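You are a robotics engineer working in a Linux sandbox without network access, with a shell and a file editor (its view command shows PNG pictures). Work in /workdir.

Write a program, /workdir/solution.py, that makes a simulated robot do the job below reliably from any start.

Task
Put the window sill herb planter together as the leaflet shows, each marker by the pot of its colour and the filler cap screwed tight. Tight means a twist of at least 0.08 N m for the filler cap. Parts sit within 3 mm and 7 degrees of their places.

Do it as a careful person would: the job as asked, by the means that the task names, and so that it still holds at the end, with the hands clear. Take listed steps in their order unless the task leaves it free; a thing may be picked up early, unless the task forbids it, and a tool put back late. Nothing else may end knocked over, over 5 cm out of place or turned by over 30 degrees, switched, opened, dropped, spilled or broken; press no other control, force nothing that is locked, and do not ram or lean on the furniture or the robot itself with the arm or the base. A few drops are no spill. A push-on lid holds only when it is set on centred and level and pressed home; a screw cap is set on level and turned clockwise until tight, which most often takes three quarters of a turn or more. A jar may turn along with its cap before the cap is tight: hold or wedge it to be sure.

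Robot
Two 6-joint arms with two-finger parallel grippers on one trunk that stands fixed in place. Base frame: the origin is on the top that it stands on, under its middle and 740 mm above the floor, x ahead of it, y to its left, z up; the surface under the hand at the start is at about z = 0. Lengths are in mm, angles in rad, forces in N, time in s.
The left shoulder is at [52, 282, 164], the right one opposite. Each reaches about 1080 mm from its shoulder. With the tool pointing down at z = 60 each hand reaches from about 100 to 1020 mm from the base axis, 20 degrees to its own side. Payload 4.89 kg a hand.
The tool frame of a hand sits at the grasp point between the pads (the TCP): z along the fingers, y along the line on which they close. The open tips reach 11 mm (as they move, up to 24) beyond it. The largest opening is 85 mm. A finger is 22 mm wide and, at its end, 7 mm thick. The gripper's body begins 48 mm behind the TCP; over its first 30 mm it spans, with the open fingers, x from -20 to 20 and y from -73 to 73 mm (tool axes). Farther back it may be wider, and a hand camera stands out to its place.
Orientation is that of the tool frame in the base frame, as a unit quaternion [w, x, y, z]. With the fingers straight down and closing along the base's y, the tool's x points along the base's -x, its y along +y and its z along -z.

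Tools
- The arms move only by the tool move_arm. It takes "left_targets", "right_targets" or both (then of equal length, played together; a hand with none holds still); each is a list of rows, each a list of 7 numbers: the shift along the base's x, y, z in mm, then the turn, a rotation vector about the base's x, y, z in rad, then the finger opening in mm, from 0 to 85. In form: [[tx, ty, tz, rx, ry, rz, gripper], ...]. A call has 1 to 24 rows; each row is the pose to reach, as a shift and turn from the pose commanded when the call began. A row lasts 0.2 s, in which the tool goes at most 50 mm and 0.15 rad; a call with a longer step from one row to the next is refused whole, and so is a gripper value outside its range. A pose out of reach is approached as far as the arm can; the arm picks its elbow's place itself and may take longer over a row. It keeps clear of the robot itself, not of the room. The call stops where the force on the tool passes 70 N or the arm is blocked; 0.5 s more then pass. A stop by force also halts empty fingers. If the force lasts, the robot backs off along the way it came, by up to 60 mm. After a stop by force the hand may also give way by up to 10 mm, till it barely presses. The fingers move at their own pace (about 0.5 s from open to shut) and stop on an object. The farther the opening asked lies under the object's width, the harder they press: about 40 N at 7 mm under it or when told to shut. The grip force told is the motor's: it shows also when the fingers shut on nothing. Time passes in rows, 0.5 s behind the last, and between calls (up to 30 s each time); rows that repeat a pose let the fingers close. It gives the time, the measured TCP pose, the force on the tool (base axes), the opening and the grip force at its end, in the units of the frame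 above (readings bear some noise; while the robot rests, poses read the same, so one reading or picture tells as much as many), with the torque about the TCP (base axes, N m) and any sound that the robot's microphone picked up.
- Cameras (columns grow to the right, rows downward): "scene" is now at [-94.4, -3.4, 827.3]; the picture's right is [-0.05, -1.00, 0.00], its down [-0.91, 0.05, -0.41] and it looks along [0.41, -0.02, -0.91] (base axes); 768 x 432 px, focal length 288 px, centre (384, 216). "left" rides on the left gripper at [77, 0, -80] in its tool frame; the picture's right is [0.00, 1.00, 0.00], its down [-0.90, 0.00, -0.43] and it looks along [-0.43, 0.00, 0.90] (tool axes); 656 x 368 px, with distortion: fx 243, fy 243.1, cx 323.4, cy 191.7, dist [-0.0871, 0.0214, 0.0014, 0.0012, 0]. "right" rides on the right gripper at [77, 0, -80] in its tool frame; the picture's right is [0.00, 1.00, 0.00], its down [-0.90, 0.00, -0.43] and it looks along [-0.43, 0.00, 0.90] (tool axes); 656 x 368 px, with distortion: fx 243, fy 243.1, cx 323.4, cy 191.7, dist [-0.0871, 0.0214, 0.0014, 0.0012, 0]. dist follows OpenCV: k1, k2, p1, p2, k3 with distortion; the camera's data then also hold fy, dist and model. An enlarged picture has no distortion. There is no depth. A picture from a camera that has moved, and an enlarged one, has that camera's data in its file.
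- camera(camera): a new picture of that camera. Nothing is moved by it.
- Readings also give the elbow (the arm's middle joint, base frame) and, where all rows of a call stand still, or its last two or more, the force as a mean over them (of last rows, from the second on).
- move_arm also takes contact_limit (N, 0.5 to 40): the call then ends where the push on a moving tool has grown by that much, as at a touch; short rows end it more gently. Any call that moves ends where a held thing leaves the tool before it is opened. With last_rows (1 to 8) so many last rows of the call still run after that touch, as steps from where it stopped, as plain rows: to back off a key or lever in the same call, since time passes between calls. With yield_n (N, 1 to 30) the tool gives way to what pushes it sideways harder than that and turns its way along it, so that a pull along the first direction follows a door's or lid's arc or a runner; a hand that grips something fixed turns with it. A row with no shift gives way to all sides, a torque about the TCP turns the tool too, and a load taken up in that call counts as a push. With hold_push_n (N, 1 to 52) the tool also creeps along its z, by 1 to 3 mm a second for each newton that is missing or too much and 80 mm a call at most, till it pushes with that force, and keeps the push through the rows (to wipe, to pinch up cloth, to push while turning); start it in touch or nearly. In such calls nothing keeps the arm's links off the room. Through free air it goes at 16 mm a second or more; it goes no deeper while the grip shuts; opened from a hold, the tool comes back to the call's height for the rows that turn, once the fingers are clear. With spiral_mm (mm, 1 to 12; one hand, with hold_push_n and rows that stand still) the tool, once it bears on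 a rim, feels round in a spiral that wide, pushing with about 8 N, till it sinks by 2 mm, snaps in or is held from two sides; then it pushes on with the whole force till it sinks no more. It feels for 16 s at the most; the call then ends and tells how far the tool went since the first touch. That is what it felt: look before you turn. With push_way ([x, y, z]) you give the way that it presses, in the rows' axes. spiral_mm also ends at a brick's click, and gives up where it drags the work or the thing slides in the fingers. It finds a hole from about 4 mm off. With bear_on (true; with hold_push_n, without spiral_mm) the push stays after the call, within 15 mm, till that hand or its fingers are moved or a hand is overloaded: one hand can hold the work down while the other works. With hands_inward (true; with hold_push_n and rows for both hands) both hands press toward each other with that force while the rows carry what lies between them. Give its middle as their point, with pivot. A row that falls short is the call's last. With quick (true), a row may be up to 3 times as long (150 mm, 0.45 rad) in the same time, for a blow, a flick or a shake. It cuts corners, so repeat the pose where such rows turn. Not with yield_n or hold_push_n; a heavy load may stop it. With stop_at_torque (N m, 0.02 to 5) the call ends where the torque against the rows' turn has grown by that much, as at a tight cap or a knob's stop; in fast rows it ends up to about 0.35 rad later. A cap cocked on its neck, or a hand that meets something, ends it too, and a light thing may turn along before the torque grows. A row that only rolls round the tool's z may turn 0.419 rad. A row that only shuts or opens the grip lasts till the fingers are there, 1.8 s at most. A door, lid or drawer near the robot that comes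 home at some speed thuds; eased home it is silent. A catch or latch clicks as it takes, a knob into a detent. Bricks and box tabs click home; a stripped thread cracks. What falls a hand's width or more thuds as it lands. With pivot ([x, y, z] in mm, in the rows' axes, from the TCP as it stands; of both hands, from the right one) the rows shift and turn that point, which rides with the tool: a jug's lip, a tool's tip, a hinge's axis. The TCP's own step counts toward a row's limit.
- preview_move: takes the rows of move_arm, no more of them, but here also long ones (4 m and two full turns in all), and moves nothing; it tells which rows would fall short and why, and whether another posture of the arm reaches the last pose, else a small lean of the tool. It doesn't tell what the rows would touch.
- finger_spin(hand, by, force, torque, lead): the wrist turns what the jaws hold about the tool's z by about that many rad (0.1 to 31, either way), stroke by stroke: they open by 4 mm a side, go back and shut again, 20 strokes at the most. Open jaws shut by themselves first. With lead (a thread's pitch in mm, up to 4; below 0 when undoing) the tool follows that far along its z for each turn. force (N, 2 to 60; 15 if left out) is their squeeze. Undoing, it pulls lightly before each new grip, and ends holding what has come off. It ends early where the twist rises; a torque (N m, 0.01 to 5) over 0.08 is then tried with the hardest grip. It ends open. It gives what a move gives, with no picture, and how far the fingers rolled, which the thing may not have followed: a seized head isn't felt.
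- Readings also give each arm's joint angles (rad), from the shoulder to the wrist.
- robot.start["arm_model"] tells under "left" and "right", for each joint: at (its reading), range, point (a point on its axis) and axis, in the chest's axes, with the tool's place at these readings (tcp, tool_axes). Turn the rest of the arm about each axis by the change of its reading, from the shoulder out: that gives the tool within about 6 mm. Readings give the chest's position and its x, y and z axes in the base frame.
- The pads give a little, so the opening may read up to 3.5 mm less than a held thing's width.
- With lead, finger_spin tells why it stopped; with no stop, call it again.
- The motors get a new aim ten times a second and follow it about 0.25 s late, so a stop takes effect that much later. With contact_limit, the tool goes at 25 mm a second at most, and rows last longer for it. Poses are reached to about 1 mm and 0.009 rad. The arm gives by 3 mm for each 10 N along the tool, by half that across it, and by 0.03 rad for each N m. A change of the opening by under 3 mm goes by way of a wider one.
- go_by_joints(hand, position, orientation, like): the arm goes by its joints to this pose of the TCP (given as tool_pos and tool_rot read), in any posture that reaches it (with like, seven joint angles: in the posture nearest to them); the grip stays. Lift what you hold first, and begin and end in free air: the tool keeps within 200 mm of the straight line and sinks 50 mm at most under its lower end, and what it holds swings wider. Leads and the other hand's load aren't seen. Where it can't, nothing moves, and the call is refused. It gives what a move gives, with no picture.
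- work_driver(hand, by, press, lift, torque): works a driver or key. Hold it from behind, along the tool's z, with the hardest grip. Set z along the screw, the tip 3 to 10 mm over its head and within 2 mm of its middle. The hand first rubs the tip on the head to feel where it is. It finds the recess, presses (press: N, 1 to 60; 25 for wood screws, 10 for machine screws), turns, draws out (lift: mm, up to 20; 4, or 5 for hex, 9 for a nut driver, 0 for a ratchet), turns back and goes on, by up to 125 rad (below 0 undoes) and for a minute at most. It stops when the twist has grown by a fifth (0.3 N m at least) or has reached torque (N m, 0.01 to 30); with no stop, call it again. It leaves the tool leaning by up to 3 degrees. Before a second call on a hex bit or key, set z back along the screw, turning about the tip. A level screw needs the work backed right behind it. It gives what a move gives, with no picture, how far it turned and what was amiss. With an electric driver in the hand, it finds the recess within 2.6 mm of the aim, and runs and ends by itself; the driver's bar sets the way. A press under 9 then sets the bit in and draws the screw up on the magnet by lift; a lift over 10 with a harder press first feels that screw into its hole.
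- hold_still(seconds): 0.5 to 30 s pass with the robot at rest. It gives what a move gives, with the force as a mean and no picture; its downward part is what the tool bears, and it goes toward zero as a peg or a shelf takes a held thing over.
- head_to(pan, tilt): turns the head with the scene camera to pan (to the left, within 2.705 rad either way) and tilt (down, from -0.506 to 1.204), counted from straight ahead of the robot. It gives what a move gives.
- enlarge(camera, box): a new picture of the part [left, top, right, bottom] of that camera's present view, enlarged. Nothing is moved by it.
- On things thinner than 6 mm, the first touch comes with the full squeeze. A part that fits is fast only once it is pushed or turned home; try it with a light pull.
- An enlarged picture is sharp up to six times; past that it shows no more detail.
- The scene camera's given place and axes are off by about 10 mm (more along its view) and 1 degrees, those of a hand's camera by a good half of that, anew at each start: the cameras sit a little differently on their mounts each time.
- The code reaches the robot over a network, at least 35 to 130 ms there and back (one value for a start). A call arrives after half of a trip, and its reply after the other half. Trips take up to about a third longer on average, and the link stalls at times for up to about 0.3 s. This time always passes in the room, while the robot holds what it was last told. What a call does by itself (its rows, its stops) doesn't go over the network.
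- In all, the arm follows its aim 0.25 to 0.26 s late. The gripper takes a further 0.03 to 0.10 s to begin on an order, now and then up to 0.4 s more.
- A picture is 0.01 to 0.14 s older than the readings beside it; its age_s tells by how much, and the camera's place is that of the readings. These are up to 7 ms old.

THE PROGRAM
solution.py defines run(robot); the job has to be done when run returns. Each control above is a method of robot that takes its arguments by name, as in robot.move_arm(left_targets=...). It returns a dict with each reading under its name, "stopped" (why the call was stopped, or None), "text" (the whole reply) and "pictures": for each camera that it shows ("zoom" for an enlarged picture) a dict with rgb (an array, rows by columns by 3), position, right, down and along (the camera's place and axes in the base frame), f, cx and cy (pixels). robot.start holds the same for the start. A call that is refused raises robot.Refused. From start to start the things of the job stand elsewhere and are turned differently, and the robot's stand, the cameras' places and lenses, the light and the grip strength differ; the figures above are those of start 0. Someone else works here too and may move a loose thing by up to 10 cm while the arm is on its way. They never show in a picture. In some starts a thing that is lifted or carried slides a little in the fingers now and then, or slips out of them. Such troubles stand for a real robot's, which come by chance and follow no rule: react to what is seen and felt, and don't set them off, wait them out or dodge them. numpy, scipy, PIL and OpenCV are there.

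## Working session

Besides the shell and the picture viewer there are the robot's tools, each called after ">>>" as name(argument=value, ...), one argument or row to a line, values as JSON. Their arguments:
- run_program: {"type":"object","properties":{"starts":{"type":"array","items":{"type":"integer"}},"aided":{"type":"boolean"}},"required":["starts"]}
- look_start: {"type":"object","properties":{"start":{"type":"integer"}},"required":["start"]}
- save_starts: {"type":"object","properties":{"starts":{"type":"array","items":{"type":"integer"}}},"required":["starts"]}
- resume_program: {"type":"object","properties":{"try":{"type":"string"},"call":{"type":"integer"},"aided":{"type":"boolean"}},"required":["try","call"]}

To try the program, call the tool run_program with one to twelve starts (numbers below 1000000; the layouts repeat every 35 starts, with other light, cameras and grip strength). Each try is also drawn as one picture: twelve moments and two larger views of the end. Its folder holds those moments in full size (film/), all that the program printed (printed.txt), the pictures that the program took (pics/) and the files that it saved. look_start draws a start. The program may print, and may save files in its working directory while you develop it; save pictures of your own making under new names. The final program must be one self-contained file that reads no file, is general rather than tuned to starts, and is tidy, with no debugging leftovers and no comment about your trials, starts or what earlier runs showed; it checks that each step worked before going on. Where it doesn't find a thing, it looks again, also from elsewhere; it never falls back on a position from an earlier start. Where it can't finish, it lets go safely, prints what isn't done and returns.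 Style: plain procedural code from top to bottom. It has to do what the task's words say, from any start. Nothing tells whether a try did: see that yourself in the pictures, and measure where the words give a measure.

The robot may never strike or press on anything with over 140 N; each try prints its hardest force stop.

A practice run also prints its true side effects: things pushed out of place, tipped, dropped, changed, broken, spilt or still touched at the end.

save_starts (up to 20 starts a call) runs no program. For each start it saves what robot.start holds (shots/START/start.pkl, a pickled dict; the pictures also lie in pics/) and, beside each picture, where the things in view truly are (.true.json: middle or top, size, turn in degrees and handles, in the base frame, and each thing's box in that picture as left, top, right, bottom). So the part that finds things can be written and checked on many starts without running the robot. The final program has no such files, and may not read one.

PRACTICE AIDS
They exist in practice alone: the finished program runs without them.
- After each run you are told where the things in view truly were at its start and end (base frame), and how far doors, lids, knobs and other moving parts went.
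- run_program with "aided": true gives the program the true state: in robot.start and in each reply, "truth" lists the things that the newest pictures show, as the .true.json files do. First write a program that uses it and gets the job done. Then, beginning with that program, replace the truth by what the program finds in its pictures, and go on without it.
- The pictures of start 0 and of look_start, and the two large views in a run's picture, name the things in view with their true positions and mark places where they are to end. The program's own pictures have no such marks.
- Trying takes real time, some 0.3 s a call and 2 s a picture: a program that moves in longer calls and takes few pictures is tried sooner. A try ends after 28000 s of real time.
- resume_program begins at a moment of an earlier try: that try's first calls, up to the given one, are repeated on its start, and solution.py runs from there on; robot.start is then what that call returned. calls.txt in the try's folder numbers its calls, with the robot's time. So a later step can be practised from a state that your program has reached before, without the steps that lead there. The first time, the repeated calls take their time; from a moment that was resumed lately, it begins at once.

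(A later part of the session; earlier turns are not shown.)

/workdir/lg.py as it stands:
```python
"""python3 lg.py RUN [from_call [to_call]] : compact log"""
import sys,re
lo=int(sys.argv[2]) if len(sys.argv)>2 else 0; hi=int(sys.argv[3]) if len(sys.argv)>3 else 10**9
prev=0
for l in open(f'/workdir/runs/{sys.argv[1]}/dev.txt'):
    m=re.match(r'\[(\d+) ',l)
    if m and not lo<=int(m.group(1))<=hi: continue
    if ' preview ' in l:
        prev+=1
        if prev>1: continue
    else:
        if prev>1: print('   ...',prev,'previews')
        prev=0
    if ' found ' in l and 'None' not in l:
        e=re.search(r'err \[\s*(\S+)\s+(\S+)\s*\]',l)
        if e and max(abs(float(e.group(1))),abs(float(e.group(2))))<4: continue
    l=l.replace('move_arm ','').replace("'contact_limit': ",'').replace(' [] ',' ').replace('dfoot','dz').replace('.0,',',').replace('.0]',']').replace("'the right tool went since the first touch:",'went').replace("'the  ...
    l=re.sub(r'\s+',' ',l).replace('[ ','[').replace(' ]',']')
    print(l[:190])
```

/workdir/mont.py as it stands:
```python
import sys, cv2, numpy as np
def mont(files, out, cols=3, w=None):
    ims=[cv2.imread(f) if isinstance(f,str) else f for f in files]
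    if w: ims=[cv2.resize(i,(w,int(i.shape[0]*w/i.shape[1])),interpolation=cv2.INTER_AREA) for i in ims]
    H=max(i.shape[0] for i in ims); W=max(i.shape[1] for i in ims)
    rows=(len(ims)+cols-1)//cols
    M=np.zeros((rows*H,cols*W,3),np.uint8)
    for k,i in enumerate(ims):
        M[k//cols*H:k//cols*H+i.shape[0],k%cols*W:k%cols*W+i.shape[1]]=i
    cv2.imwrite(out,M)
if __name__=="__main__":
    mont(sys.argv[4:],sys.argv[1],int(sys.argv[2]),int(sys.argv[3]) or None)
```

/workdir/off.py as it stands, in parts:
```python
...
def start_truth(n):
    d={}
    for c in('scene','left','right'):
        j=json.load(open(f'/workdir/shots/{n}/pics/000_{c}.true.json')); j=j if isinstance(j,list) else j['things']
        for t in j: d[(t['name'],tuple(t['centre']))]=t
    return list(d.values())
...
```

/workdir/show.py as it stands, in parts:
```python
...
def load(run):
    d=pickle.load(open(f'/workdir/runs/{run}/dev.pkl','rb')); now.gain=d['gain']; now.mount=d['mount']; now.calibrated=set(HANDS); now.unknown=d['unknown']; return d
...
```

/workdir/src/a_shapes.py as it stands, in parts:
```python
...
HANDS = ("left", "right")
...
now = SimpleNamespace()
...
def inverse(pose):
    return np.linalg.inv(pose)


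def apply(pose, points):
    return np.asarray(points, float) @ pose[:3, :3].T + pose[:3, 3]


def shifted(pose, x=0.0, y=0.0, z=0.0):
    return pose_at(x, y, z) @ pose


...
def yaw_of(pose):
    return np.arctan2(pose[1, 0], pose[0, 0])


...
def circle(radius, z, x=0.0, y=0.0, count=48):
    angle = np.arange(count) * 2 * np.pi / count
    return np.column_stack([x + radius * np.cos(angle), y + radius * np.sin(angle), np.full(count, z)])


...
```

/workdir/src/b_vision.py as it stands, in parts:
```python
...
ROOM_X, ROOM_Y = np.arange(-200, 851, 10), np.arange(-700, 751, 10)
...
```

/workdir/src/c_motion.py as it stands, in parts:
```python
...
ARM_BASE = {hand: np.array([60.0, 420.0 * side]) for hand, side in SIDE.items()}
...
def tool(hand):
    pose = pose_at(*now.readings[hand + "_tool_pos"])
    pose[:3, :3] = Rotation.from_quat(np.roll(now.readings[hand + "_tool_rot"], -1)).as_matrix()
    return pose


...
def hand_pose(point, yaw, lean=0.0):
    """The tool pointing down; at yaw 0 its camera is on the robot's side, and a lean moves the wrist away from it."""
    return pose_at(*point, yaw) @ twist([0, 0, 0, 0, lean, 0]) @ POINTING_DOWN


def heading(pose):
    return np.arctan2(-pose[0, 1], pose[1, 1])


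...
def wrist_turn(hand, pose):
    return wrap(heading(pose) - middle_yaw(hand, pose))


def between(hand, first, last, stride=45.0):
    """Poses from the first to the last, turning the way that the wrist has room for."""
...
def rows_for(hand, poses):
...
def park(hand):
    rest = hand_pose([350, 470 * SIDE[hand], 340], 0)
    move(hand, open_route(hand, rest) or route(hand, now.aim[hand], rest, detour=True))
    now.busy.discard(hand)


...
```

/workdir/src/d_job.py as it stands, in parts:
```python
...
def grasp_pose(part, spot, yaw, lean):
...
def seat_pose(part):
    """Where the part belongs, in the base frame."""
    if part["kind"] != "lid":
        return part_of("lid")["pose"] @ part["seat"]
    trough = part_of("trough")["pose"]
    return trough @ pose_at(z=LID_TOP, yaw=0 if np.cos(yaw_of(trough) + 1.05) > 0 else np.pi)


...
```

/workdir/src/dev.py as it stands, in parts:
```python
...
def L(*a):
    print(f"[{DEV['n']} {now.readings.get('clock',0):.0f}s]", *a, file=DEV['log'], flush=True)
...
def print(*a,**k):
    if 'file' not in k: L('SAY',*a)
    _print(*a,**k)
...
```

```bash
cd /workdir; cat src/dev.py; python3 lg.py 018_start16 30 42; ls runs/018_start16 runs/018_start16/film; cat runs/018_start16/calls.txt | sed -n 30,42p | cut -c1-200
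```

```text
# ================= development wrapper (not part of the final program)
import pickle, time, traceback, copy
np.set_printoptions(suppress=True, linewidth=200, precision=1)
DEV = dict(log=open("dev.txt", "w"), fits=[], truth=[], n=0, shots=0)
NAME = {'trough':'planter trough','lid':'planter lid','holder':'parts holder','cap':'filler cap','tube':'gauge tube','stick':'float stick','cup':'wick cup'}
def L(*a):
    print(f"[{DEV['n']} {now.readings.get('clock',0):.0f}s]", *a, file=DEV['log'], flush=True)
def true_of(part, pose):
    ts=[t for t in DEV['truth'] if t['name']==NAME.get(part['kind'],part['kind'])]
    if not ts or pose is None: return ''
    pts=skin(dict(kind=part['kind'],pose=pose)); c=(pts.min(0)+pts.max(0))/2
    t=min(ts,key=lambda t:np.linalg.norm(np.array(t['centre'])-c))
    y=f" dyaw {np.degrees(wrap(yaw_of(pose)-np.radians(t['yaw']))):.1f}" if has_sides(part) else ''
    return f"err {c[:2]-t['centre'][:2]} dfoot {pts[:,2].min()-t['foot_top_z'][0]:.1f}{y} tilt {np.degrees(tilt_of(pose)):.1f}/{t['tilt']} true {t['centre']}"
class Spy:
    def __init__(s, r): s.r=r; s.start=r.start; s.Refused=r.Refused
    def __getattr__(s, name):
        def call(**kw):
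            try: rep=getattr(s.r,name)(**kw)
            except s.r.Refused as e:
                L('REFUSED',name,e); raise
            if name!='preview_move': DEV['n']+=1
            if rep.get('truth') and name in('enlarge','camera'): DEV['truth']=rep['truth']
            extra=[l[:230] for l in rep['text'].split('\n') if l and not l.startswith(('clock','left_','right_','chest','head','left joints','right joints','truth','zoom','picture'))]
            opts={k:v for k,v in kw.items() if not k.endswith('targets')}
            if name=='preview_move':
                if 'every row' not in rep['text']: L('   preview',list(kw)[0][0],np.array(list(kw.values())[0][-1]),rep['text'][:200].replace('\n',' '))
            elif name!='enlarge':
                h='left' if 'left_targets' in kw or kw.get('hand')=='left' else 'right'
                if opts or extra or rep['stopped']:
                    L('   ',name,h[0],opts,np.array(rep[h+'_tool_pos']),'w',rep[h+'_width'],'F',rep[h+'_force'],[e for e in extra if 'changed by as much' not in e],'TOUCH' if 'changed by as much' in str(rep['stopped']) else '')
            return rep
        return call
def wrap_fn(name, before=None, after=None):
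    f=globals()[name]
    def g(*a,**k):
        if before: before(*a,**k)
        r=f(*a,**k)
        if after: after(r,*a,**k)
        return r
    globals()[name]=g
def lite(parts): return [dict(kind=p['kind'],pose=p['pose'],seated=p['seated']) for p in parts]
def after_fit(r, *a, **k):
    DEV['q']=r[1]; DEV['pose']=r[0] if not DEV.get('qs') or r[1]>max(DEV['qs']) else DEV['pose']; DEV.setdefault('qs',[]).append(round(float(r[1]),2))
def keep(tag, part, init):
    s=DEV['shot']; DEV['fits'].append(dict(tag=tag,kind=part['kind'],index=[p is part for p in now.parts].index(True),init=init,pose=part['pose'],shot=s['id'],parts=lite(now.parts),truth=DEV['truth'],qs=DEV['qs'],n=DEV['n'],spot=part.get('spot')))
def after_shot(r, hand, picture, *a):
    r['id']=len(DEV.setdefault('pics',[])); DEV['shot']=r
    DEV['pics'].append(dict({k:v for k,v in r.items() if k!='rgb'},png=cv2.imencode('.png',picture['rgb'])[1],truth=DEV['truth'],n=DEV['n']))
def pre(hand, part, *a, **k): DEV['init']=part['pose']; DEV['qs']=[]; DEV['off']=part['offset']
def after_look(r, hand, part, *a, **k):
    L('  look',hand[0],part['kind'],'OK' if r else 'FAIL',DEV['qs'],'moved',DEV['pose'][:3,3]-DEV['init'][:3,3],true_of(part,DEV['pose']),'#',DEV['shot']['id']); keep('look',part,DEV['init'])
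def after_hold(r, hand, part):
    L('  hold',part['kind'],DEV['qs'],'w',opening_of(hand),'moved',part['pose'][:3,3]-DEV['init'][:3,3],true_of(part,part['pose']),'#',DEV['shot']['id']); keep('hold',part,DEV['init'])
wrap_fn('best_fit',after=after_fit); wrap_fn('new_shot',after=after_shot); wrap_fn('look_at',pre,after_look); wrap_fn('measure_hold',pre,after_hold)
wrap_fn('pick_out',after=lambda r,p,s:L(' found',p['kind'],None if p['pose'] is None else true_of_all(p,s)))
def true_of_all(p,shots):
    t=DEV['truth']; DEV['truth']=[x for s in shots for x in DEV['pics'][s['id']]['truth']]; o=true_of(p,p['pose']) or p['pose'][:3,3]; DEV['truth']=t; return o
wrap_fn('fit_mount',after=lambda r,h,l,s:L(' mount',h,round(r,2),now.mount[h][:3,3],turn_between(np.eye(4),now.mount[h])*1000,'lid',l['pose'][:2,3],np.degrees(yaw_of(l['pose'])).round(2)))
wrap_fn('plan_grasp',after=lambda r,p:L(' plan',p['kind'],p['pose'][:3,3],r[0],r[1][0],'yaw',round(np.degrees(r[1][1])),'lean',r[1][2]))
wrap_fn('install',before=lambda p:L('INSTALL',p['kind'])); wrap_fn('screw_cap',before=lambda p:L('SCREW'))
wrap_fn('aim_at_seat',after=lambda r,h,p:L('  goal',r[:3,3],'yaw',round(np.degrees(heading(r)))))
wrap_fn('pick_up',after=lambda r,p:L('  gripped',opening_of(r),now.readings[r+'_gripper_force']))
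_print=print
def print(*a,**k):
    if 'file' not in k: L('SAY',*a)
    _print(*a,**k)
core_run=run
def run(robot):
    t0=time.time(); now.readings={}
    try: core_run(Spy(robot))
    except Exception:
        L(traceback.format_exc()); _print(traceback.format_exc()[-600:])
    L('real',round(time.time()-t0))
    pickle.dump(dict(fits=DEV['fits'],pics=DEV.get('pics'),gain=now.gain,mount=now.mount,unknown=now.unknown),open('dev.pkl','wb'))
[30 68s] plan lid [141.6 200.3 13.] left (-68, 10, -3) yaw 0 lean 0 
[33 75s] look l lid OK [0.86] moved [1.1 -2.1 -0.] err [0.7 0.2] dz -0.0 dyaw 0.5 tilt 0.0/0 true [142, 198, 13] # 12 
[35 76s] look l lid OK [0.56] moved [0. -0.2 0.] err [0.7 -0.] dz -0.0 dyaw 0.7 tilt 0.0/0 true [142, 198, 13] # 13 
[36 76s] l {5} [146.2 129.6 25.3] w 62.5 F [0, 0.3, 0.1] 
[38 81s] gripped 30.4 41.1 
[39 81s] l {} [161.1 50.6 325.6] w 0.0 F [0.7, 0.1, 0.3] ['heard: thud', 'stopped in row 21 (left hand): the held thing left the tool; the commanded pose is now the measured one'] 
[39 86s] SAY lid: the lid left the fingers 
[39 86s] INSTALL lid 
runs/018_start16:
calls.txt
dev.pkl
dev.txt
film
film.png
pics
printed.txt
solution.py

runs/018_start16/film:
00_0s.png
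01_17s.png
02_29s.png
03_49s.png
04_73s.png
05_93s.png
06_103s.png
07_131s.png
08_168s.png
09_204s.png
10_229s.png
11_262s.png
30 40.0 s move_arm
31 40.0 s enlarge
32 40.2 s preview_move
33 44.6 s move_arm
34 44.6 s preview_move
35 49.2 s move_arm
36 49.2 s enlarge
37 50.6 s move_arm
38 50.6 s enlarge
39 54.4 s move_arm
40 54.4 s enlarge
41 64.1 s preview_move
42 68.5 s move_arm
```

View /workdir/runs/018_start16/film.png

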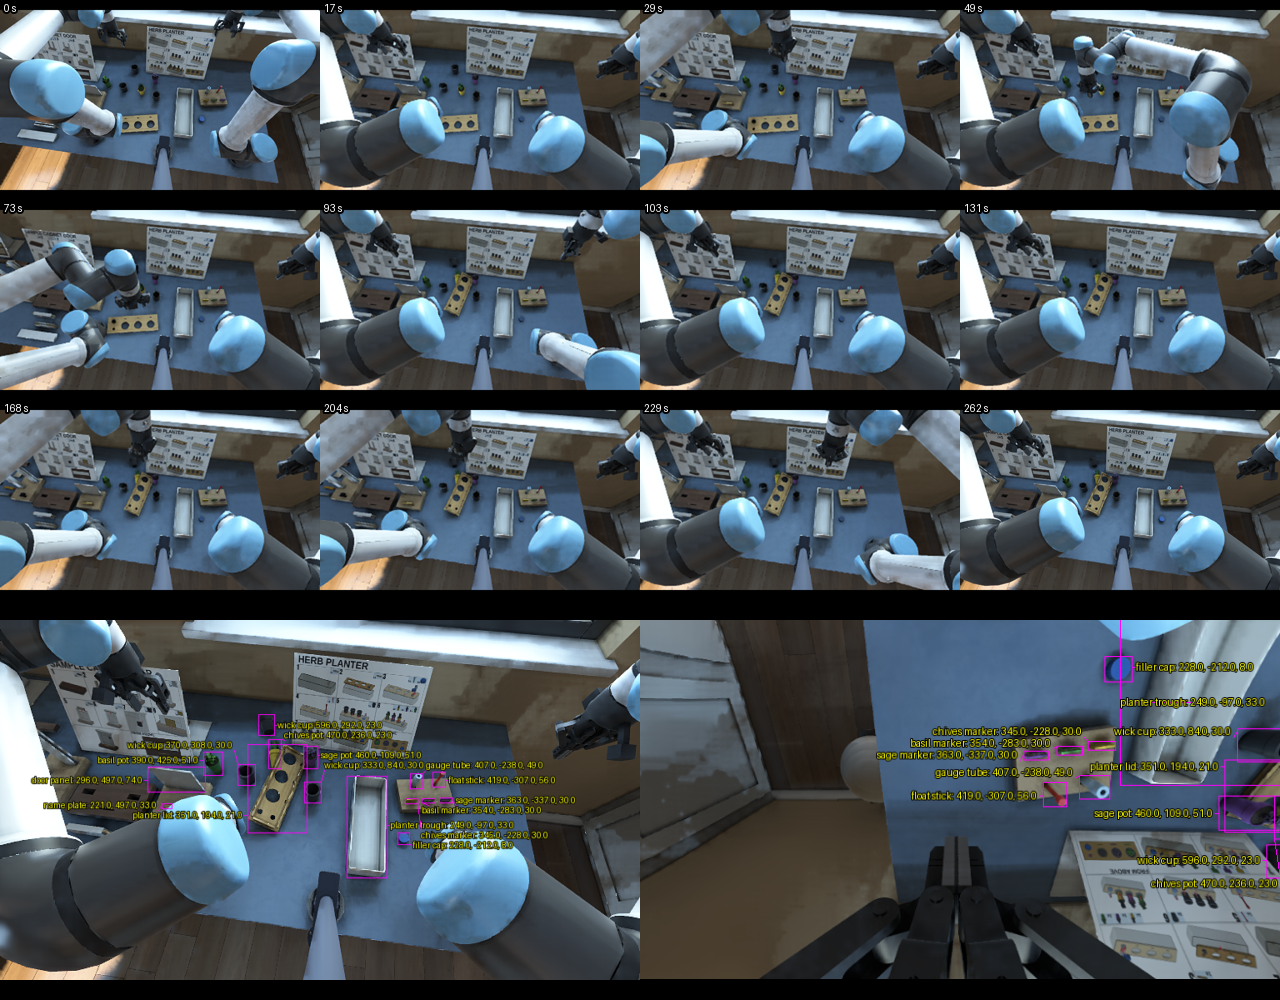

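```bash
cd /workdir; cat runs/018_start16/calls.txt | sed -n 42,56p | cut -c1-200; python3 lg.py 018_start16 39 56; grep -c "" runs/018_start16/dev.txt; grep -n "36 76s\|37 \|38 \|39 8" runs/018_start16/dev.txt | cut -c1-330 | head
```

```text
42 68.5 s move_arm
43 68.5 s preview_move
44 68.6 s preview_move
45 73.3 s move_arm
46 75.0 s move_arm
47 75.1 s enlarge
48 76.2 s move_arm
49 76.2 s enlarge
50 78.5 s move_arm
51 79.8 s move_arm
52 81.2 s move_arm
53 81.3 s preview_move
54 86.2 s move_arm
55 86.3 s preview_move
56 89.4 s move_arm
[39 81s] l {} [161.1 50.6 325.6] w 0.0 F [0.7, 0.1, 0.3] ['heard: thud', 'stopped in row 21 (left hand): the held thing left the tool; the commanded pose is now the measured one'] 
[39 86s] SAY lid: the lid left the fingers 
[39 86s] INSTALL lid 
[54 115s] found lid err [0.4 16.7] dz 11.0 dyaw 3.1 tilt 0.0/158 true [351, 194, 21] 
[54 115s] found chives pot None 
[54 115s] found cup None 
[54 115s] plan lid [351.4 210.7 13.] left (8, 10, -3) yaw 0 lean 0 
[56 127s] look l lid FAIL [0.12] moved [0.7 -1.9 -0.] err [1.2 14.9] dz 11.0 dyaw 2.2 tilt 0.0/158 true [351, 194, 21] # 20 
[56 127s] SAY lid: the lid is no longer where it was seen 
[56 127s] INSTALL lid 
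79
18:[36 76s]     move_arm l {'contact_limit': 5} [146.2 129.6  25.3] w 62.5 F [0.0, 0.3, 0.1] [] 
19:[38 81s]   gripped 30.4 41.1
20:[39 81s]     move_arm l {} [161.1  50.6 325.6] w 0.0 F [0.7, 0.1, 0.3] ['heard: thud', 'stopped in row 21 (left hand): the held thing left the tool; the commanded pose is now the measured one'] 
21:[39 86s] SAY lid: the lid left the fingers
22:[39 86s] INSTALL lid
```

```bash
cd /workdir; cat off.py; cat > t22.py <<'EOF'
import pickle, numpy as np
exec(open('src/a_shapes.py').read()+open('src/b_vision.py').read()+open('src/c_motion.py').read()+open('src/d_job.py').read())
np.set_printoptions(suppress=True,precision=1,linewidth=200)
d=pickle.load(open('runs/018_start16/dev.pkl','rb'))
f=d['fits'][1]; now.parts=[dict(p,carrier=None) for p in f['parts']]
lid=now.parts[0]; print(lid['pose'][:3,3],np.degrees(yaw_of(lid['pose'])))
g=grasp_pose(lid,(-68,10,-3),0,0); off=inverse(g)@lid['pose']
goal=seat_pose(lid)@inverse(off)
print(np.degrees([heading(g),wrist_turn('left',g),heading(goal),wrist_turn('left',goal)]))
for p in between('left',g,goal)[::3]:
    print(p[:2,3],round(np.degrees(yaw_of(p@off))),apply(p@off,[[150,50,0],[150,-50,0]])[:,:2].ravel())
EOF
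python3 t22.py
```

```text
import sys,pickle,json,time
exec(open('/workdir/src/a_shapes.py').read()+open('/workdir/src/b_vision.py').read())
np.set_printoptions(suppress=True,linewidth=200,precision=2)
from mont import mont
def reset():
    now.gain={}; now.mount={h:np.eye(4) for h in HANDS}; now.calibrated=set(); now.parts=[]
def old_shots(run,width=None):
    out=[]
    for s in pickle.load(open(f'/workdir/runs/{run}/shots.pkl','rb')):
        if s['hand']=='scene': continue
        T=pose_at(*s['pose'][0]); T[:3,:3]=s['pose'][1]
        sh=new_shot(s['hand'],s['pic'],T,width or 0); sh['tag']=s['tag']; sh['truth']=s.get('truth'); out.append(sh)
    return out
def start_truth(n):
    d={}
    for c in('scene','left','right'):
        j=json.load(open(f'/workdir/shots/{n}/pics/000_{c}.true.json')); j=j if isinstance(j,list) else j['things']
        for t in j: d[(t['name'],tuple(t['centre']))]=t
    return list(d.values())
NAME={'trough':'planter trough','lid':'planter lid','holder':'parts holder','cap':'filler cap','tube':'gauge tube','stick':'float stick','cup':'wick cup'}
def err(kind,pose,truth):
    ts=[t for t in truth if t['name']==NAME.get(kind,kind)]
    if not ts: return 'no truth'
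    t=min(ts,key=lambda t:np.hypot(*(np.array(t['centre'][:2])-pose[:2,3])))
    return np.r_[pose[:2,3]-t['centre'][:2], np.degrees(wrap(yaw_of(pose)-np.radians(t['yaw']))) if kind in('lid','trough','holder') or 'marker' in kind else 0].round(1)
def draw(shot,parts,scale=1,span=2.5):
    im=np.ascontiguousarray(np.clip(shot['rgb']*1.15,0,255).astype(np.uint8)[...,::-1])
    fv=free_view(shot); im[cv2.morphologyEx(fv,cv2.MORPH_GRADIENT,np.ones((2,2)))>0]=(0,120,120)
    im=cv2.resize(im,None,fx=scale,fy=scale,interpolation=cv2.INTER_CUBIC)
    for p in parts:
        pts,n,miss,px,nv=measure_edges(p,shot,cover(p,shot),span)
        sh=shape_of(p)
        al=np.vstack(([silhouette(p,shot)[0]] if sh['body'] else [])+([sharp_edges(p,shot)[0]] if 'edges' in sh else []))
        for q in project(shot,al): cv2.circle(im,tuple(np.clip((q+.5)*scale*16-8,-1e6,1e6).astype(int).tolist()),12,(0,0,255),-1,cv2.LINE_AA,4)
        for q,m,x in zip(project(shot,pts),miss,px):
            cv2.circle(im,tuple(((q+.5)*scale*16-8).astype(int).tolist()),16,(0,255,0) if abs(m)<.7 or abs(x)<1 else (0,255,255),-1,cv2.LINE_AA,4)
    return im
[142.7 198.   13. ] 101.70038321279708
[-168.3 -121.1   90.7  152.4]
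[147.7 122.8] 110 [ 37.1 314.9 131.3 348.3]
[150.8 103.2] 133 [-27.3 235.   45.7 303.4]
[153.9  83.5] 157 [-62.1 133.3 -22.4 225.1]
[157.   63.9] -180 [-60.9  23.2 -61.2 123.2]
[160.1  44.3] -156 [-23.4 -80.  -63.7  11.5]
[163.1  24.6] -133 [  44.6 -162.6  -28.9  -94.8]
[166.2   5. ] -109 [ 132.3 -214.    37.9 -181.1]
[169.3 -14.6] -86 [ 225.7 -229.   126.  -236.5]
[172.4 -34.3] -62 [ 309.7 -208.2  221.3 -255. ]
[175.5 -53.9] -39 [ 370.9 -158.5  308.5 -236.7]
[178.6 -73.5] -15 [ 399.5  -91.4  373.6 -188. ]
```

View /workdir/runs/018_start16/film/04_73s.png

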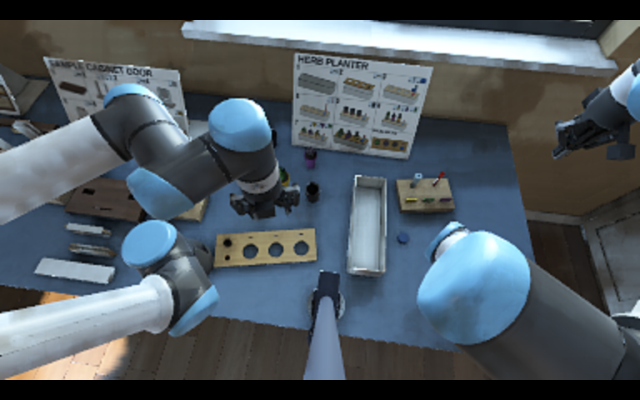

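```bash
cd /workdir
cat > t23.py <<'EOF'
exec(open('off.py').read())
s=pickle.load(open('shots/16/start.pkl','rb'))
for h in HANDS:
    m=s['arm_model'][h]
    for j in (m['joints'] if 'joints' in m else m): print(h,j)
    break
for n in range(20):
    t={x['name']:x for x in start_truth(n)}
    f=lambda k:(t[k]['centre'][:2],round(t[k]['yaw'])) if k in t else None
    print(n,'lid',f('planter lid'),'trough',f('planter trough'),'holder',f('parts holder'),'cap',f('filler cap'))
p=s['pictures']['scene']
im=cv2.resize(p['rgb'][250:432,284:484,::-1],None,fx=4,fy=4,interpolation=cv2.INTER_CUBIC)
R=np.column_stack([p['right'],p['down'],p['along']])
def pr(x):
    c=(np.array(x,float)-p['position'])@R; return tuple(((p['f']*c[:2]/c[2]+[p['cx']-284,p['cy']-250])*4).astype(int).tolist())
for x in range(-100,151,50):
    for y in range(-100,101,50):
        cv2.circle(im,pr([x,y,0]),3,(0,255,255) if (x,y)!=(0,0) else (0,0,255),-1)
cv2.imwrite('v/m.png',im)
EOF
python3 t23.py
```

```text
left at
left range
left point
left axis
left slides
left tcp
left tool_axes
0 lid ([219.0, 8.0], 86) trough ([387.0, -38.0], -89) holder ([442.0, -310.0], -92) cap ([202.0, -221.0], -102)
1 lid ([182.0, -15.0], 94) trough ([337.0, -22.0], -87) holder ([280.0, -283.0], -89) cap ([74.0, -239.0], -47)
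2 lid ([178.0, -47.0], -87) trough ([395.0, -20.0], -67) holder None cap ([206.0, -267.0], -166)
3 lid ([207.0, 85.0], 86) trough ([391.0, 35.0], -91) holder None cap ([135.0, -151.0], -169)
4 lid ([231.0, -1.0], 89) trough ([403.0, -9.0], -92) holder None cap ([263.0, -199.0], -23)
5 lid ([128.0, -96.0], 96) trough ([423.0, -14.0], -88) holder None cap ([230.0, -252.0], 73)
6 lid ([191.0, 104.0], -86) trough ([404.0, 47.0], -91) holder None cap ([161.0, -201.0], 175)
7 lid ([233.0, 11.0], 94) trough ([392.0, 67.0], -95) holder ([419.0, -246.0], -93) cap ([257.0, -204.0], -103)
8 lid ([200.0, -118.0], -66) trough ([388.0, -13.0], -89) holder None cap ([283.0, -315.0], -28)
9 lid ([219.0, -101.0], -88) trough ([386.0, -23.0], -91) holder ([450.0, -336.0], -74) cap ([311.0, -244.0], 145)
10 lid ([224.0, -69.0], 94) trough ([385.0, -34.0], 93) holder ([423.0, -314.0], -79) cap ([236.0, -323.0], -115)
11 lid ([217.0, 27.0], 97) trough ([386.0, -66.0], -98) holder None cap ([175.0, -303.0], 15)
12 lid ([197.0, -2.0], 115) trough ([384.0, 15.0], -88) holder None cap ([347.0, -217.0], 30)
13 lid ([181.0, 20.0], 87) trough ([328.0, 1.0], -89) holder None cap ([259.0, -279.0], 50)
14 lid ([260.0, 1.0], 90) trough ([437.0, -39.0], -96) holder None cap ([194.0, -200.0], -121)
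15 lid ([222.0, -37.0], 80) trough ([401.0, -26.0], -78) holder ([380.0, -314.0], -116) cap None
16 lid ([142.0, 198.0], 101) trough ([249.0, -97.0], 1) holder None cap ([228.0, -212.0], 113)
17 lid ([209.0, 41.0], 97) trough ([383.0, 36.0], -86) holder ([492.0, -275.0], -91) cap ([351.0, -175.0], -34)
18 lid ([189.0, -238.0], -85) trough ([386.0, -77.0], -90) holder ([358.0, -381.0], -87) cap ([291.0, -196.0], 113)
19 lid ([268.0, -73.0], 93) trough ([409.0, -68.0], -91) holder None cap ([182.0, -337.0], -165)
```

View /workdir/v/m.png

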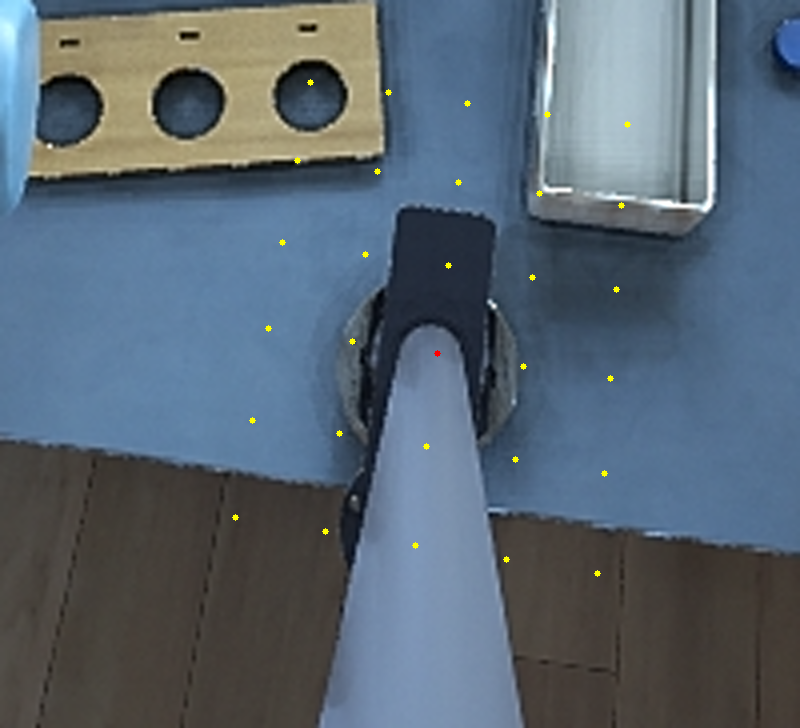

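```bash
cd /workdir; cat > t23.py <<'EOF'
exec(open('off.py').read())
s=pickle.load(open('shots/16/start.pkl','rb'))
for h in HANDS:
    m=s['arm_model'][h]
    for k in m: print(h,k,np.round(m[k],2).tolist())
import collections
for n in range(20):
    print(n,[(t['name'][:5],t['centre'][:2]) for t in start_truth(n) if t['name'].endswith(('cup','pot'))])
EOF
python3 t23.py; grep preview runs/018_start15/dev.txt | sed -n '3,122p' | cut -c1-260 | awk 'NR%9==1'
```

```text
left at [-0.11, -0.12, 0.0, 1.88, 1.76, 1.57, -0.11]
left range [[-2.97, 2.97], [-1.66, 1.95], [0.0, 0.0], [0.03, 2.86], [-1.15, 4.76], [-2.97, 2.97], [-3.05, 3.05]]
left point [[60.0, 420.0, 0.0], [75.5, 282.9, 0.0], [75.5, 282.9, 0.0], [9.2, 407.2, 421.9], [392.1, 450.5, 349.7], [406.4, 324.3, 349.7], [505.7, 335.6, 249.7]]
left axis [[0.0, 0.0, -1.0], [-0.11, 0.99, 0.0], [0.0, 0.0, 0.0], [-0.11, 0.99, 0.0], [0.11, -0.99, 0.0], [0.99, 0.11, -0.0], [0.0, 0.0, 1.0]]
[184 324s]    preview l [-194.9  354.8 -126.5    0.1    0.6   -0.7   85. ] left hand would fall short: row 10, 11 (row 10: the arm would meet the robot's body; short by 20.0 mm and 0.052 rad; another posture of the arm reaches the last pose)
[184 324s]    preview l [-194.3  357.  -126.5   -0.1    0.6   -0.2   85. ] left hand would fall short: row 10, 11, 12 (row 10: the arm would meet the robot's body; short by 33.0 mm and 0.07 rad; no clear posture reaches the last pose from here; it does with th
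[184 324s]    preview l [-195.8  355.4 -125.9    0.6   -0.1    2.4   85. ] left hand would fall short: row 20, 21, 22, 23 (row 20: the arm would meet the robot's body; short by 6.0 mm and 0.035 rad; no clear posture reaches the last pose from here; it does wit
[184 324s]    preview l [-197.   354.1 -125.9    0.2    0.4   -1.2   85. ] left hand would fall short: row 16, 17, 18 (row 16: the arm would meet the robot's body; short by 22.0 mm and 0.035 rad; no clear posture reaches the last pose from here; it does with t
[184 324s]    preview l [-199.9  352.8 -126.5    0.5    0.5   -2.    85. ] left hand would fall short: row 19, 20, 21 (row 19: the arm would meet the robot's body; short by 17.0 mm and 0.087 rad; no clear posture reaches the last pose from here)
[185 332s]    preview r [-187.3  820.1 -280.9    0.4   -0.3    1.8   85. ] right hand would fall short: row 20, 21, 22, 23, 24 (row 20: the arm would meet the other arm; short by 8.0 mm and 0.0 rad; no clear posture reaches the last pose from here)
[185 332s]    preview r [-190.5  821.  -280.9    0.2   -0.4    0.8   85. ] right hand would fall short: row 15, 16, 17, 18, 19, 20, 21 (row 15: the arm would meet the other arm; short by 21.0 mm and 0.017 rad; no clear posture reaches the last pose from here)
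[185 332s]    preview r [-186.5  820.4 -280.9    0.2    0.4   -1.    85. ] right hand would fall short: row 18, 19, 20, 21, 22 (row 18: the arm would meet the other arm; short by 41.0 mm and 0.035 rad; no clear posture reaches the last pose from here)
[185 332s]    preview r [-185.   820.2 -281.5    0.2    0.6   -0.8   85. ] right hand would fall short: row 17, 18, 19, 20, 21 (row 17: the arm would meet the other arm; short by 48.0 mm and 0.052 rad; no clear posture reaches the last pose from here)
[185 332s]    preview r [-190.5  821.  -280.9   -0.8   -0.4    3.8   85. ] right hand would fall short: row 18, 19, 20, 21, 22, 23, 24 (row 18: the arm would meet the other arm; short by 8.0 mm and 0.105 rad; no clear posture reaches the last pose from here)
[185 332s]    preview r [-187.6  821.4 -280.4    0.2    0.2   -1.3   85. ] right hand would fall short: row 17, 18, 19, 20, 21 (row 17: the arm would meet the other arm; short by 48.0 mm and 0.07 rad; no clear posture reaches the last pose from here)
[185 332s]    preview r [-189.9  822.3 -280.4    0.1   -0.3    0.5   85. ] right hand would fall short: row 16, 17, 18, 19, 20, 21, 22 (row 16: the arm would meet the other arm; short by 17.0 mm and 0.017 rad; no clear posture reaches the last pose from here)
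[185 332s]    preview r [-189.6  821.9 -280.4   -0.5   -0.2    3.9   85. ] right hand would fall short: row 18, 19, 20, 21, 22, 23, 24 (row 18: the arm would meet the other arm; short by 19.0 mm and 0.087 rad; no clear posture reaches the last pose from here)
[185 332s]    preview r [-191.4  822.5 -280.9    0.1   -0.4    0.3   85. ] right hand would fall short: row 16, 17, 18, 19, 20, 21, 22, 23 (row 16: the arm would meet the other arm; short by 16.0 mm and 0.017 rad; no clear posture reaches the last pose from heTraceback (most recent call last):
  File "/workdir/t23.py", line 5, in <module>
    for k in m: print(h,k,np.round(m[k],2).tolist())
                          ~~~~~~~~^^^^^^^^
    return _wrapfunc(a, 'round', decimals=decimals, out=out)
    return _wrapit(obj, method, *args, **kwds)
    result = getattr(arr, method)(*args, **kwds)
numpy._core._exceptions._UFuncOutputCastingError: Cannot cast ufunc 'multiply' output from dtype('float64') to dtype('bool') with casting rule 'same_kind'
```

View /workdir/runs/018_start15/film.png

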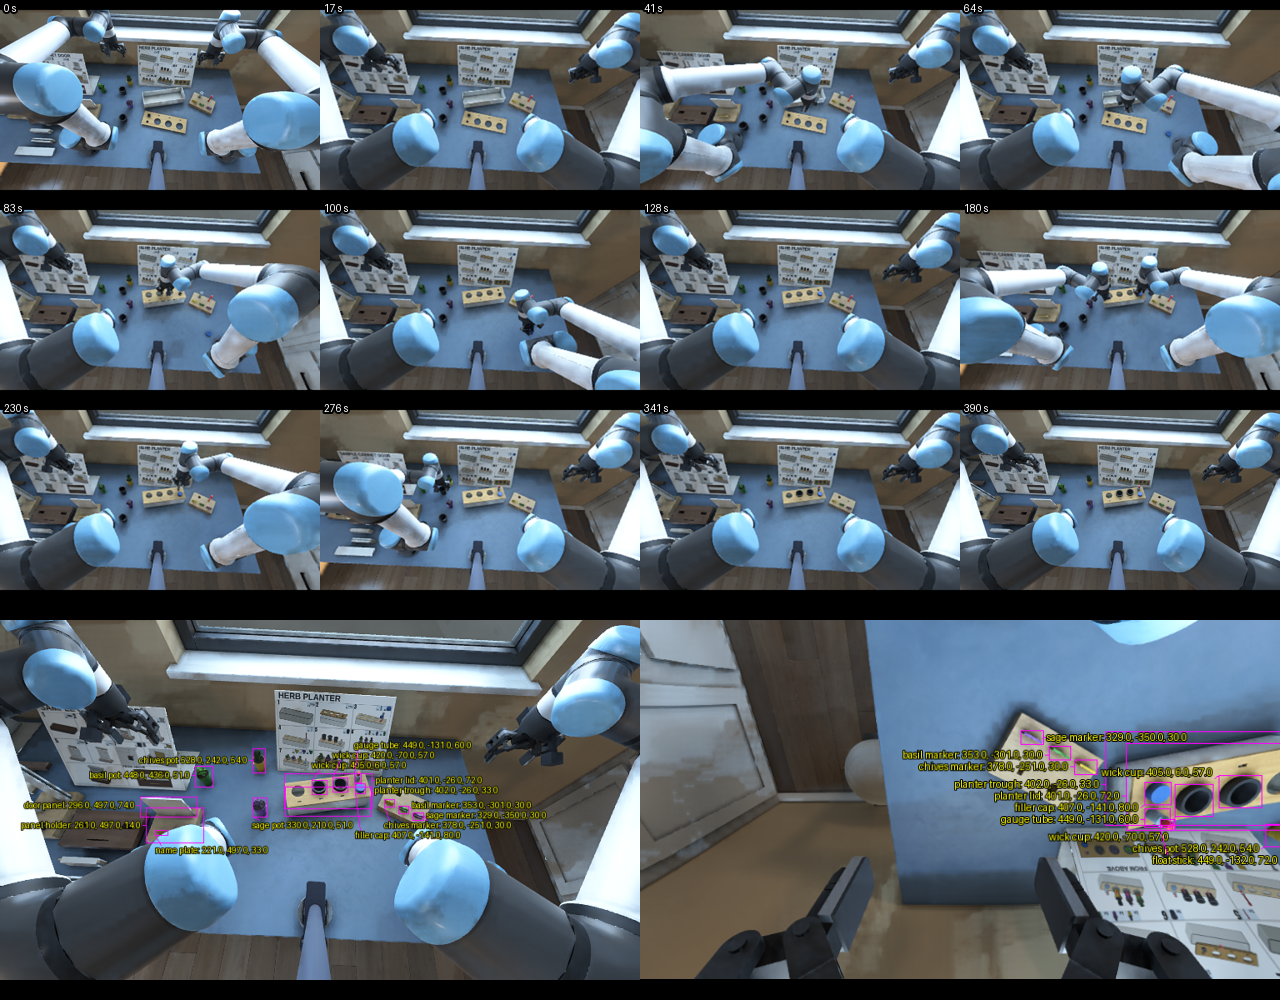

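```bash
cd /workdir; sed -i 's/for k in m: print.*/pass/' t23.py; python3 t23.py; cat build.py; cat > x2.py <<'EOF'

def core_run(robot):
    now.robot, now.readings, now.parts = robot.r, dict(robot.start), []
    now.aim = {hand: tool(hand) for hand in HANDS}
    now.grip = {hand: 68 for hand in HANDS}
    now.unknown = np.zeros((len(ROOM_X), len(ROOM_Y)), np.float32); now.busy=set()
    park('right'); park('left')
    import os
    x0=robot.start['left_tool_pos'][0]
    out=[]
    for r,th in ((124,-0.58),(105,-0.9),(150,-0.58),(185,-0.58)):
        p=ARM_BASE['left']+r*np.array([np.cos(th),np.sin(th)])
        L('== r',r,'th',th)
        for lean in (-1.0,-0.8,-0.6,-0.44,0.26,0.44,0.6,0.8,1.0,1.2):
            row=''
            for dy in range(-4,5):
                yaw=th+dy*np.pi/12+(np.pi if lean<0 else 0)
                g=hand_pose([*p,54],yaw,lean)
                poses=between('left',now.aim['left'],shifted(g,z=120))+between('left',shifted(g,z=120),g)
                keys=[poses[int(round(i))] for i in np.linspace(0,len(poses)-1,min(len(poses),10))]
                t=robot.r.preview_move(left_targets=rows_for('left',keys))['text']
                row+=' '+('#' if 'every row' in t else 'o' if 'another posture' in t else 'b' if 'body' in t else 's' if 'itself' in t else '.')
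                if dy==0 and 'every row' not in t: tt=t[:260]
                elif dy==0: tt=''
            L(f'{lean:5.2f}',row,tt[27:] if r==124 else '')
EOF
python3 build.py x2.py
```

```text
0 [('wick ', [161.0, 225.0]), ('basil', [525.0, 325.0]), ('wick ', [339.0, 291.0]), ('sage ', [414.0, 193.0]), ('wick ', [62.0, 230.0]), ('chive', [335.0, 189.0])]
1 [('wick ', [275.0, 194.0]), ('basil', [342.0, 440.0]), ('wick ', [-13.0, 90.0]), ('sage ', [379.0, 200.0]), ('wick ', [307.0, 317.0]), ('chive', [400.0, 306.0])]
2 [('wick ', [471.0, 287.0]), ('basil', [219.0, 281.0]), ('wick ', [386.0, 444.0]), ('sage ', [405.0, 202.0]), ('wick ', [138.0, 173.0]), ('chive', [308.0, 288.0])]
3 [('wick ', [95.0, 238.0]), ('basil', [517.0, 460.0]), ('wick ', [194.0, 320.0]), ('sage ', [405.0, 259.0]), ('wick ', [391.0, 420.0]), ('chive', [395.0, 330.0])]
4 [('wick ', [435.0, 428.0]), ('basil', [392.0, 355.0]), ('wick ', [214.0, 205.0]), ('sage ', [350.0, 210.0]), ('wick ', [449.0, 270.0]), ('chive', [284.0, 302.0])]
5 [('wick ', [108.0, 235.0]), ('basil', [251.0, 324.0]), ('wick ', [188.0, 132.0]), ('sage ', [421.0, 246.0]), ('wick ', [435.0, 423.0]), ('chive', [327.0, 338.0])]
6 [('wick ', [516.0, 445.0]), ('basil', [378.0, 468.0]), ('wick ', [66.0, 214.0]), ('sage ', [519.0, 303.0]), ('wick ', [289.0, 421.0]), ('chive', [375.0, 356.0])]
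7 [('wick ', [210.0, 236.0]), ('basil', [324.0, 435.0]), ('sage ', [382.0, 354.0]), ('wick ', [460.0, 423.0]), ('chive', [594.0, 322.0])]
8 [('wick ', [193.0, 151.0]), ('basil', [385.0, 412.0]), ('wick ', [277.0, 158.0]), ('sage ', [357.0, 188.0]), ('chive', [474.0, 293.0])]
9 [('wick ', [431.0, 372.0]), ('basil', [395.0, 289.0]), ('wick ', [149.0, 138.0]), ('sage ', [324.0, 179.0]), ('wick ', [155.0, 249.0]), ('chive', [322.0, 318.0])]
10 [('wick ', [488.0, 235.0]), ('basil', [577.0, 285.0]), ('wick ', [336.0, 349.0]), ('sage ', [259.0, 194.0]), ('wick ', [92.0, 207.0]), ('chive', [355.0, 186.0])]
11 [('wick ', [457.0, 165.0]), ('basil', [494.0, 261.0]), ('wick ', [492.0, 347.0]), ('sage ', [339.0, 151.0]), ('wick ', [153.0, 239.0]), ('chive', [302.0, 266.0])]
12 [('basil', [372.0, 385.0]), ('wick ', [476.0, 461.0]), ('sage ', [336.0, 256.0]), ('wick ', [283.0, 411.0]), ('chive', [417.0, 258.0])]
13 [('wick ', [260.0, 221.0]), ('basil', [356.0, 351.0]), ('wick ', [552.0, 362.0]), ('sage ', [391.0, 227.0]), ('wick ', [272.0, 373.0]), ('chive', [553.0, 280.0])]
14 [('wick ', [142.0, 203.0]), ('basil', [524.0, 350.0]), ('wick ', [375.0, 236.0]), ('sage ', [472.0, 247.0]), ('wick ', [224.0, 315.0]), ('chive', [431.0, 343.0])]
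15 [('wick ', [222.0, 238.0]), ('basil', [448.0, 436.0]), ('wick ', [163.0, 352.0]), ('sage ', [330.0, 210.0]), ('wick ', [444.0, 282.0]), ('chive', [528.0, 242.0])]
16 [('wick ', [530.0, 265.0]), ('basil', [390.0, 425.0]), ('wick ', [370.0, 308.0]), ('sage ', [460.0, 110.0]), ('wick ', [333.0, 84.0]), ('chive', [361.0, 184.0])]
17 [('wick ', [89.0, 143.0]), ('basil', [499.0, 369.0]), ('sage ', [399.0, 235.0]), ('wick ', [569.0, 453.0]), ('chive', [417.0, 339.0])]
18 [('wick ', [206.0, 223.0]), ('basil', [335.0, 280.0]), ('wick ', [224.0, 111.0]), ('sage ', [465.0, 135.0]), ('wick ', [342.0, 136.0]), ('chive', [424.0, 252.0])]
19 [('wick ', [138.0, 127.0]), ('basil', [269.0, 303.0]), ('wick ', [138.0, -40.0]), ('sage ', [293.0, 127.0]), ('wick ', [481.0, 397.0]), ('chive', [522.0, 156.0])]
import sys
s=''.join(open(f'/workdir/src/{n}.py').read() for n in('a_shapes','b_vision','c_motion','d_job'))
if 'final' not in sys.argv: s+=open('/workdir/src/dev.py').read()
for a in sys.argv[1:]:
    if a.endswith('.py'): s+=open(a).read()
compile(s,'solution.py','exec'); open('/workdir/solution.py','w').write(s); print(len(s.split('\n')),'lines')
1316 lines
```

>>> run_program(
  starts=[15],
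)

```text
start 15: the program crashed; ended at 38 s after 364 calls; force stops 0; side effects: none; picture: runs/019_start15/film.png
truly, at the start (base frame, mm): planter trough middle [401.0, -26.0, 33.0], turned -78.0 degrees; planter lid middle [222.0, -37.0, 13.0], turned 80.0 degrees; wick cup middle [222.0, 238.0, 30.0], turned 172.0 degrees; basil pot middle [448.0, 436.0, 51.0], turned 34.0 degrees; basil marker middle [353.0, -301.0, 30.0], turned -116.0 degrees; wick cup middle [163.0, 352.0, 30.0], turned 76.0 degrees; sage pot middle [330.0, 210.0, 51.0], turned -46.0 degrees; sage marker middle [329.0, -350.0, 30.0], turned -116.0 degrees; wick cup middle [444.0, 282.0, 30.0], turned -100.0 degrees; chives pot middle [528.0, 242.0, 54.0], turned 157.0 degrees; chives marker middle [377.0, -251.0, 30.0], turned -116.0 degrees; gauge tube middle [422.0, -296.0, 49.0], turned -116.0 degrees; float stick middle [391.0, -359.0, 56.0], turned -116.0 degrees; parts holder middle [380.0, -314.0, 14.0], turned -116.0 degrees; leaflet middle [616.0, -35.0, 133.0], turned -91.0 degrees; door panel middle [296.0, 497.0, 74.0], turned -90.0 degrees
truly, at the end (base frame, mm): planter trough middle [401.0, -26.0, 33.0], turned -78.0 degrees; planter lid middle [222.0, -37.0, 13.0], turned 80.0 degrees; wick cup middle [222.0, 238.0, 30.0], turned 172.0 degrees; basil pot middle [448.0, 436.0, 51.0], turned 34.0 degrees; basil marker middle [353.0, -301.0, 30.0], turned -116.0 degrees; sage pot middle [330.0, 210.0, 51.0], turned -46.0 degrees; sage marker middle [329.0, -350.0, 30.0], turned -116.0 degrees; wick cup middle [444.0, 282.0, 30.0], turned -100.0 degrees; chives pot middle [528.0, 242.0, 54.0], turned 157.0 degrees; chives marker middle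 [377.0, -251.0, 30.0], turned -116.0 degrees; gauge tube middle [422.0, -296.0, 49.0], turned -116.0 degrees; float stick middle [391.0, -359.0, 56.0], turned -116.0 degrees; filler cap middle [154.0, -330.0, 8.0], turned 21.0 degrees; door panel middle [296.0, 497.0, 74.0], turned -90.0 degrees; name plate middle [221.0, 497.0, 33.0], turned -90.0 degrees; panel holder middle [261.0, 497.0, 14.0], turned -90.0 degrees
Traceback (most recent call last):
  File "solution.py", line 1290, in run
    pickle.dump(dict(fits=DEV['fits'],pics=DEV.get('pics'),gain=now.gain,mount=now.mount,unknown=now.unknown),open('dev.pkl','wb'))
                                                                ^^^^^^^^
AttributeError: 'types.SimpleNamespace' object has no attribute 'gain'
```

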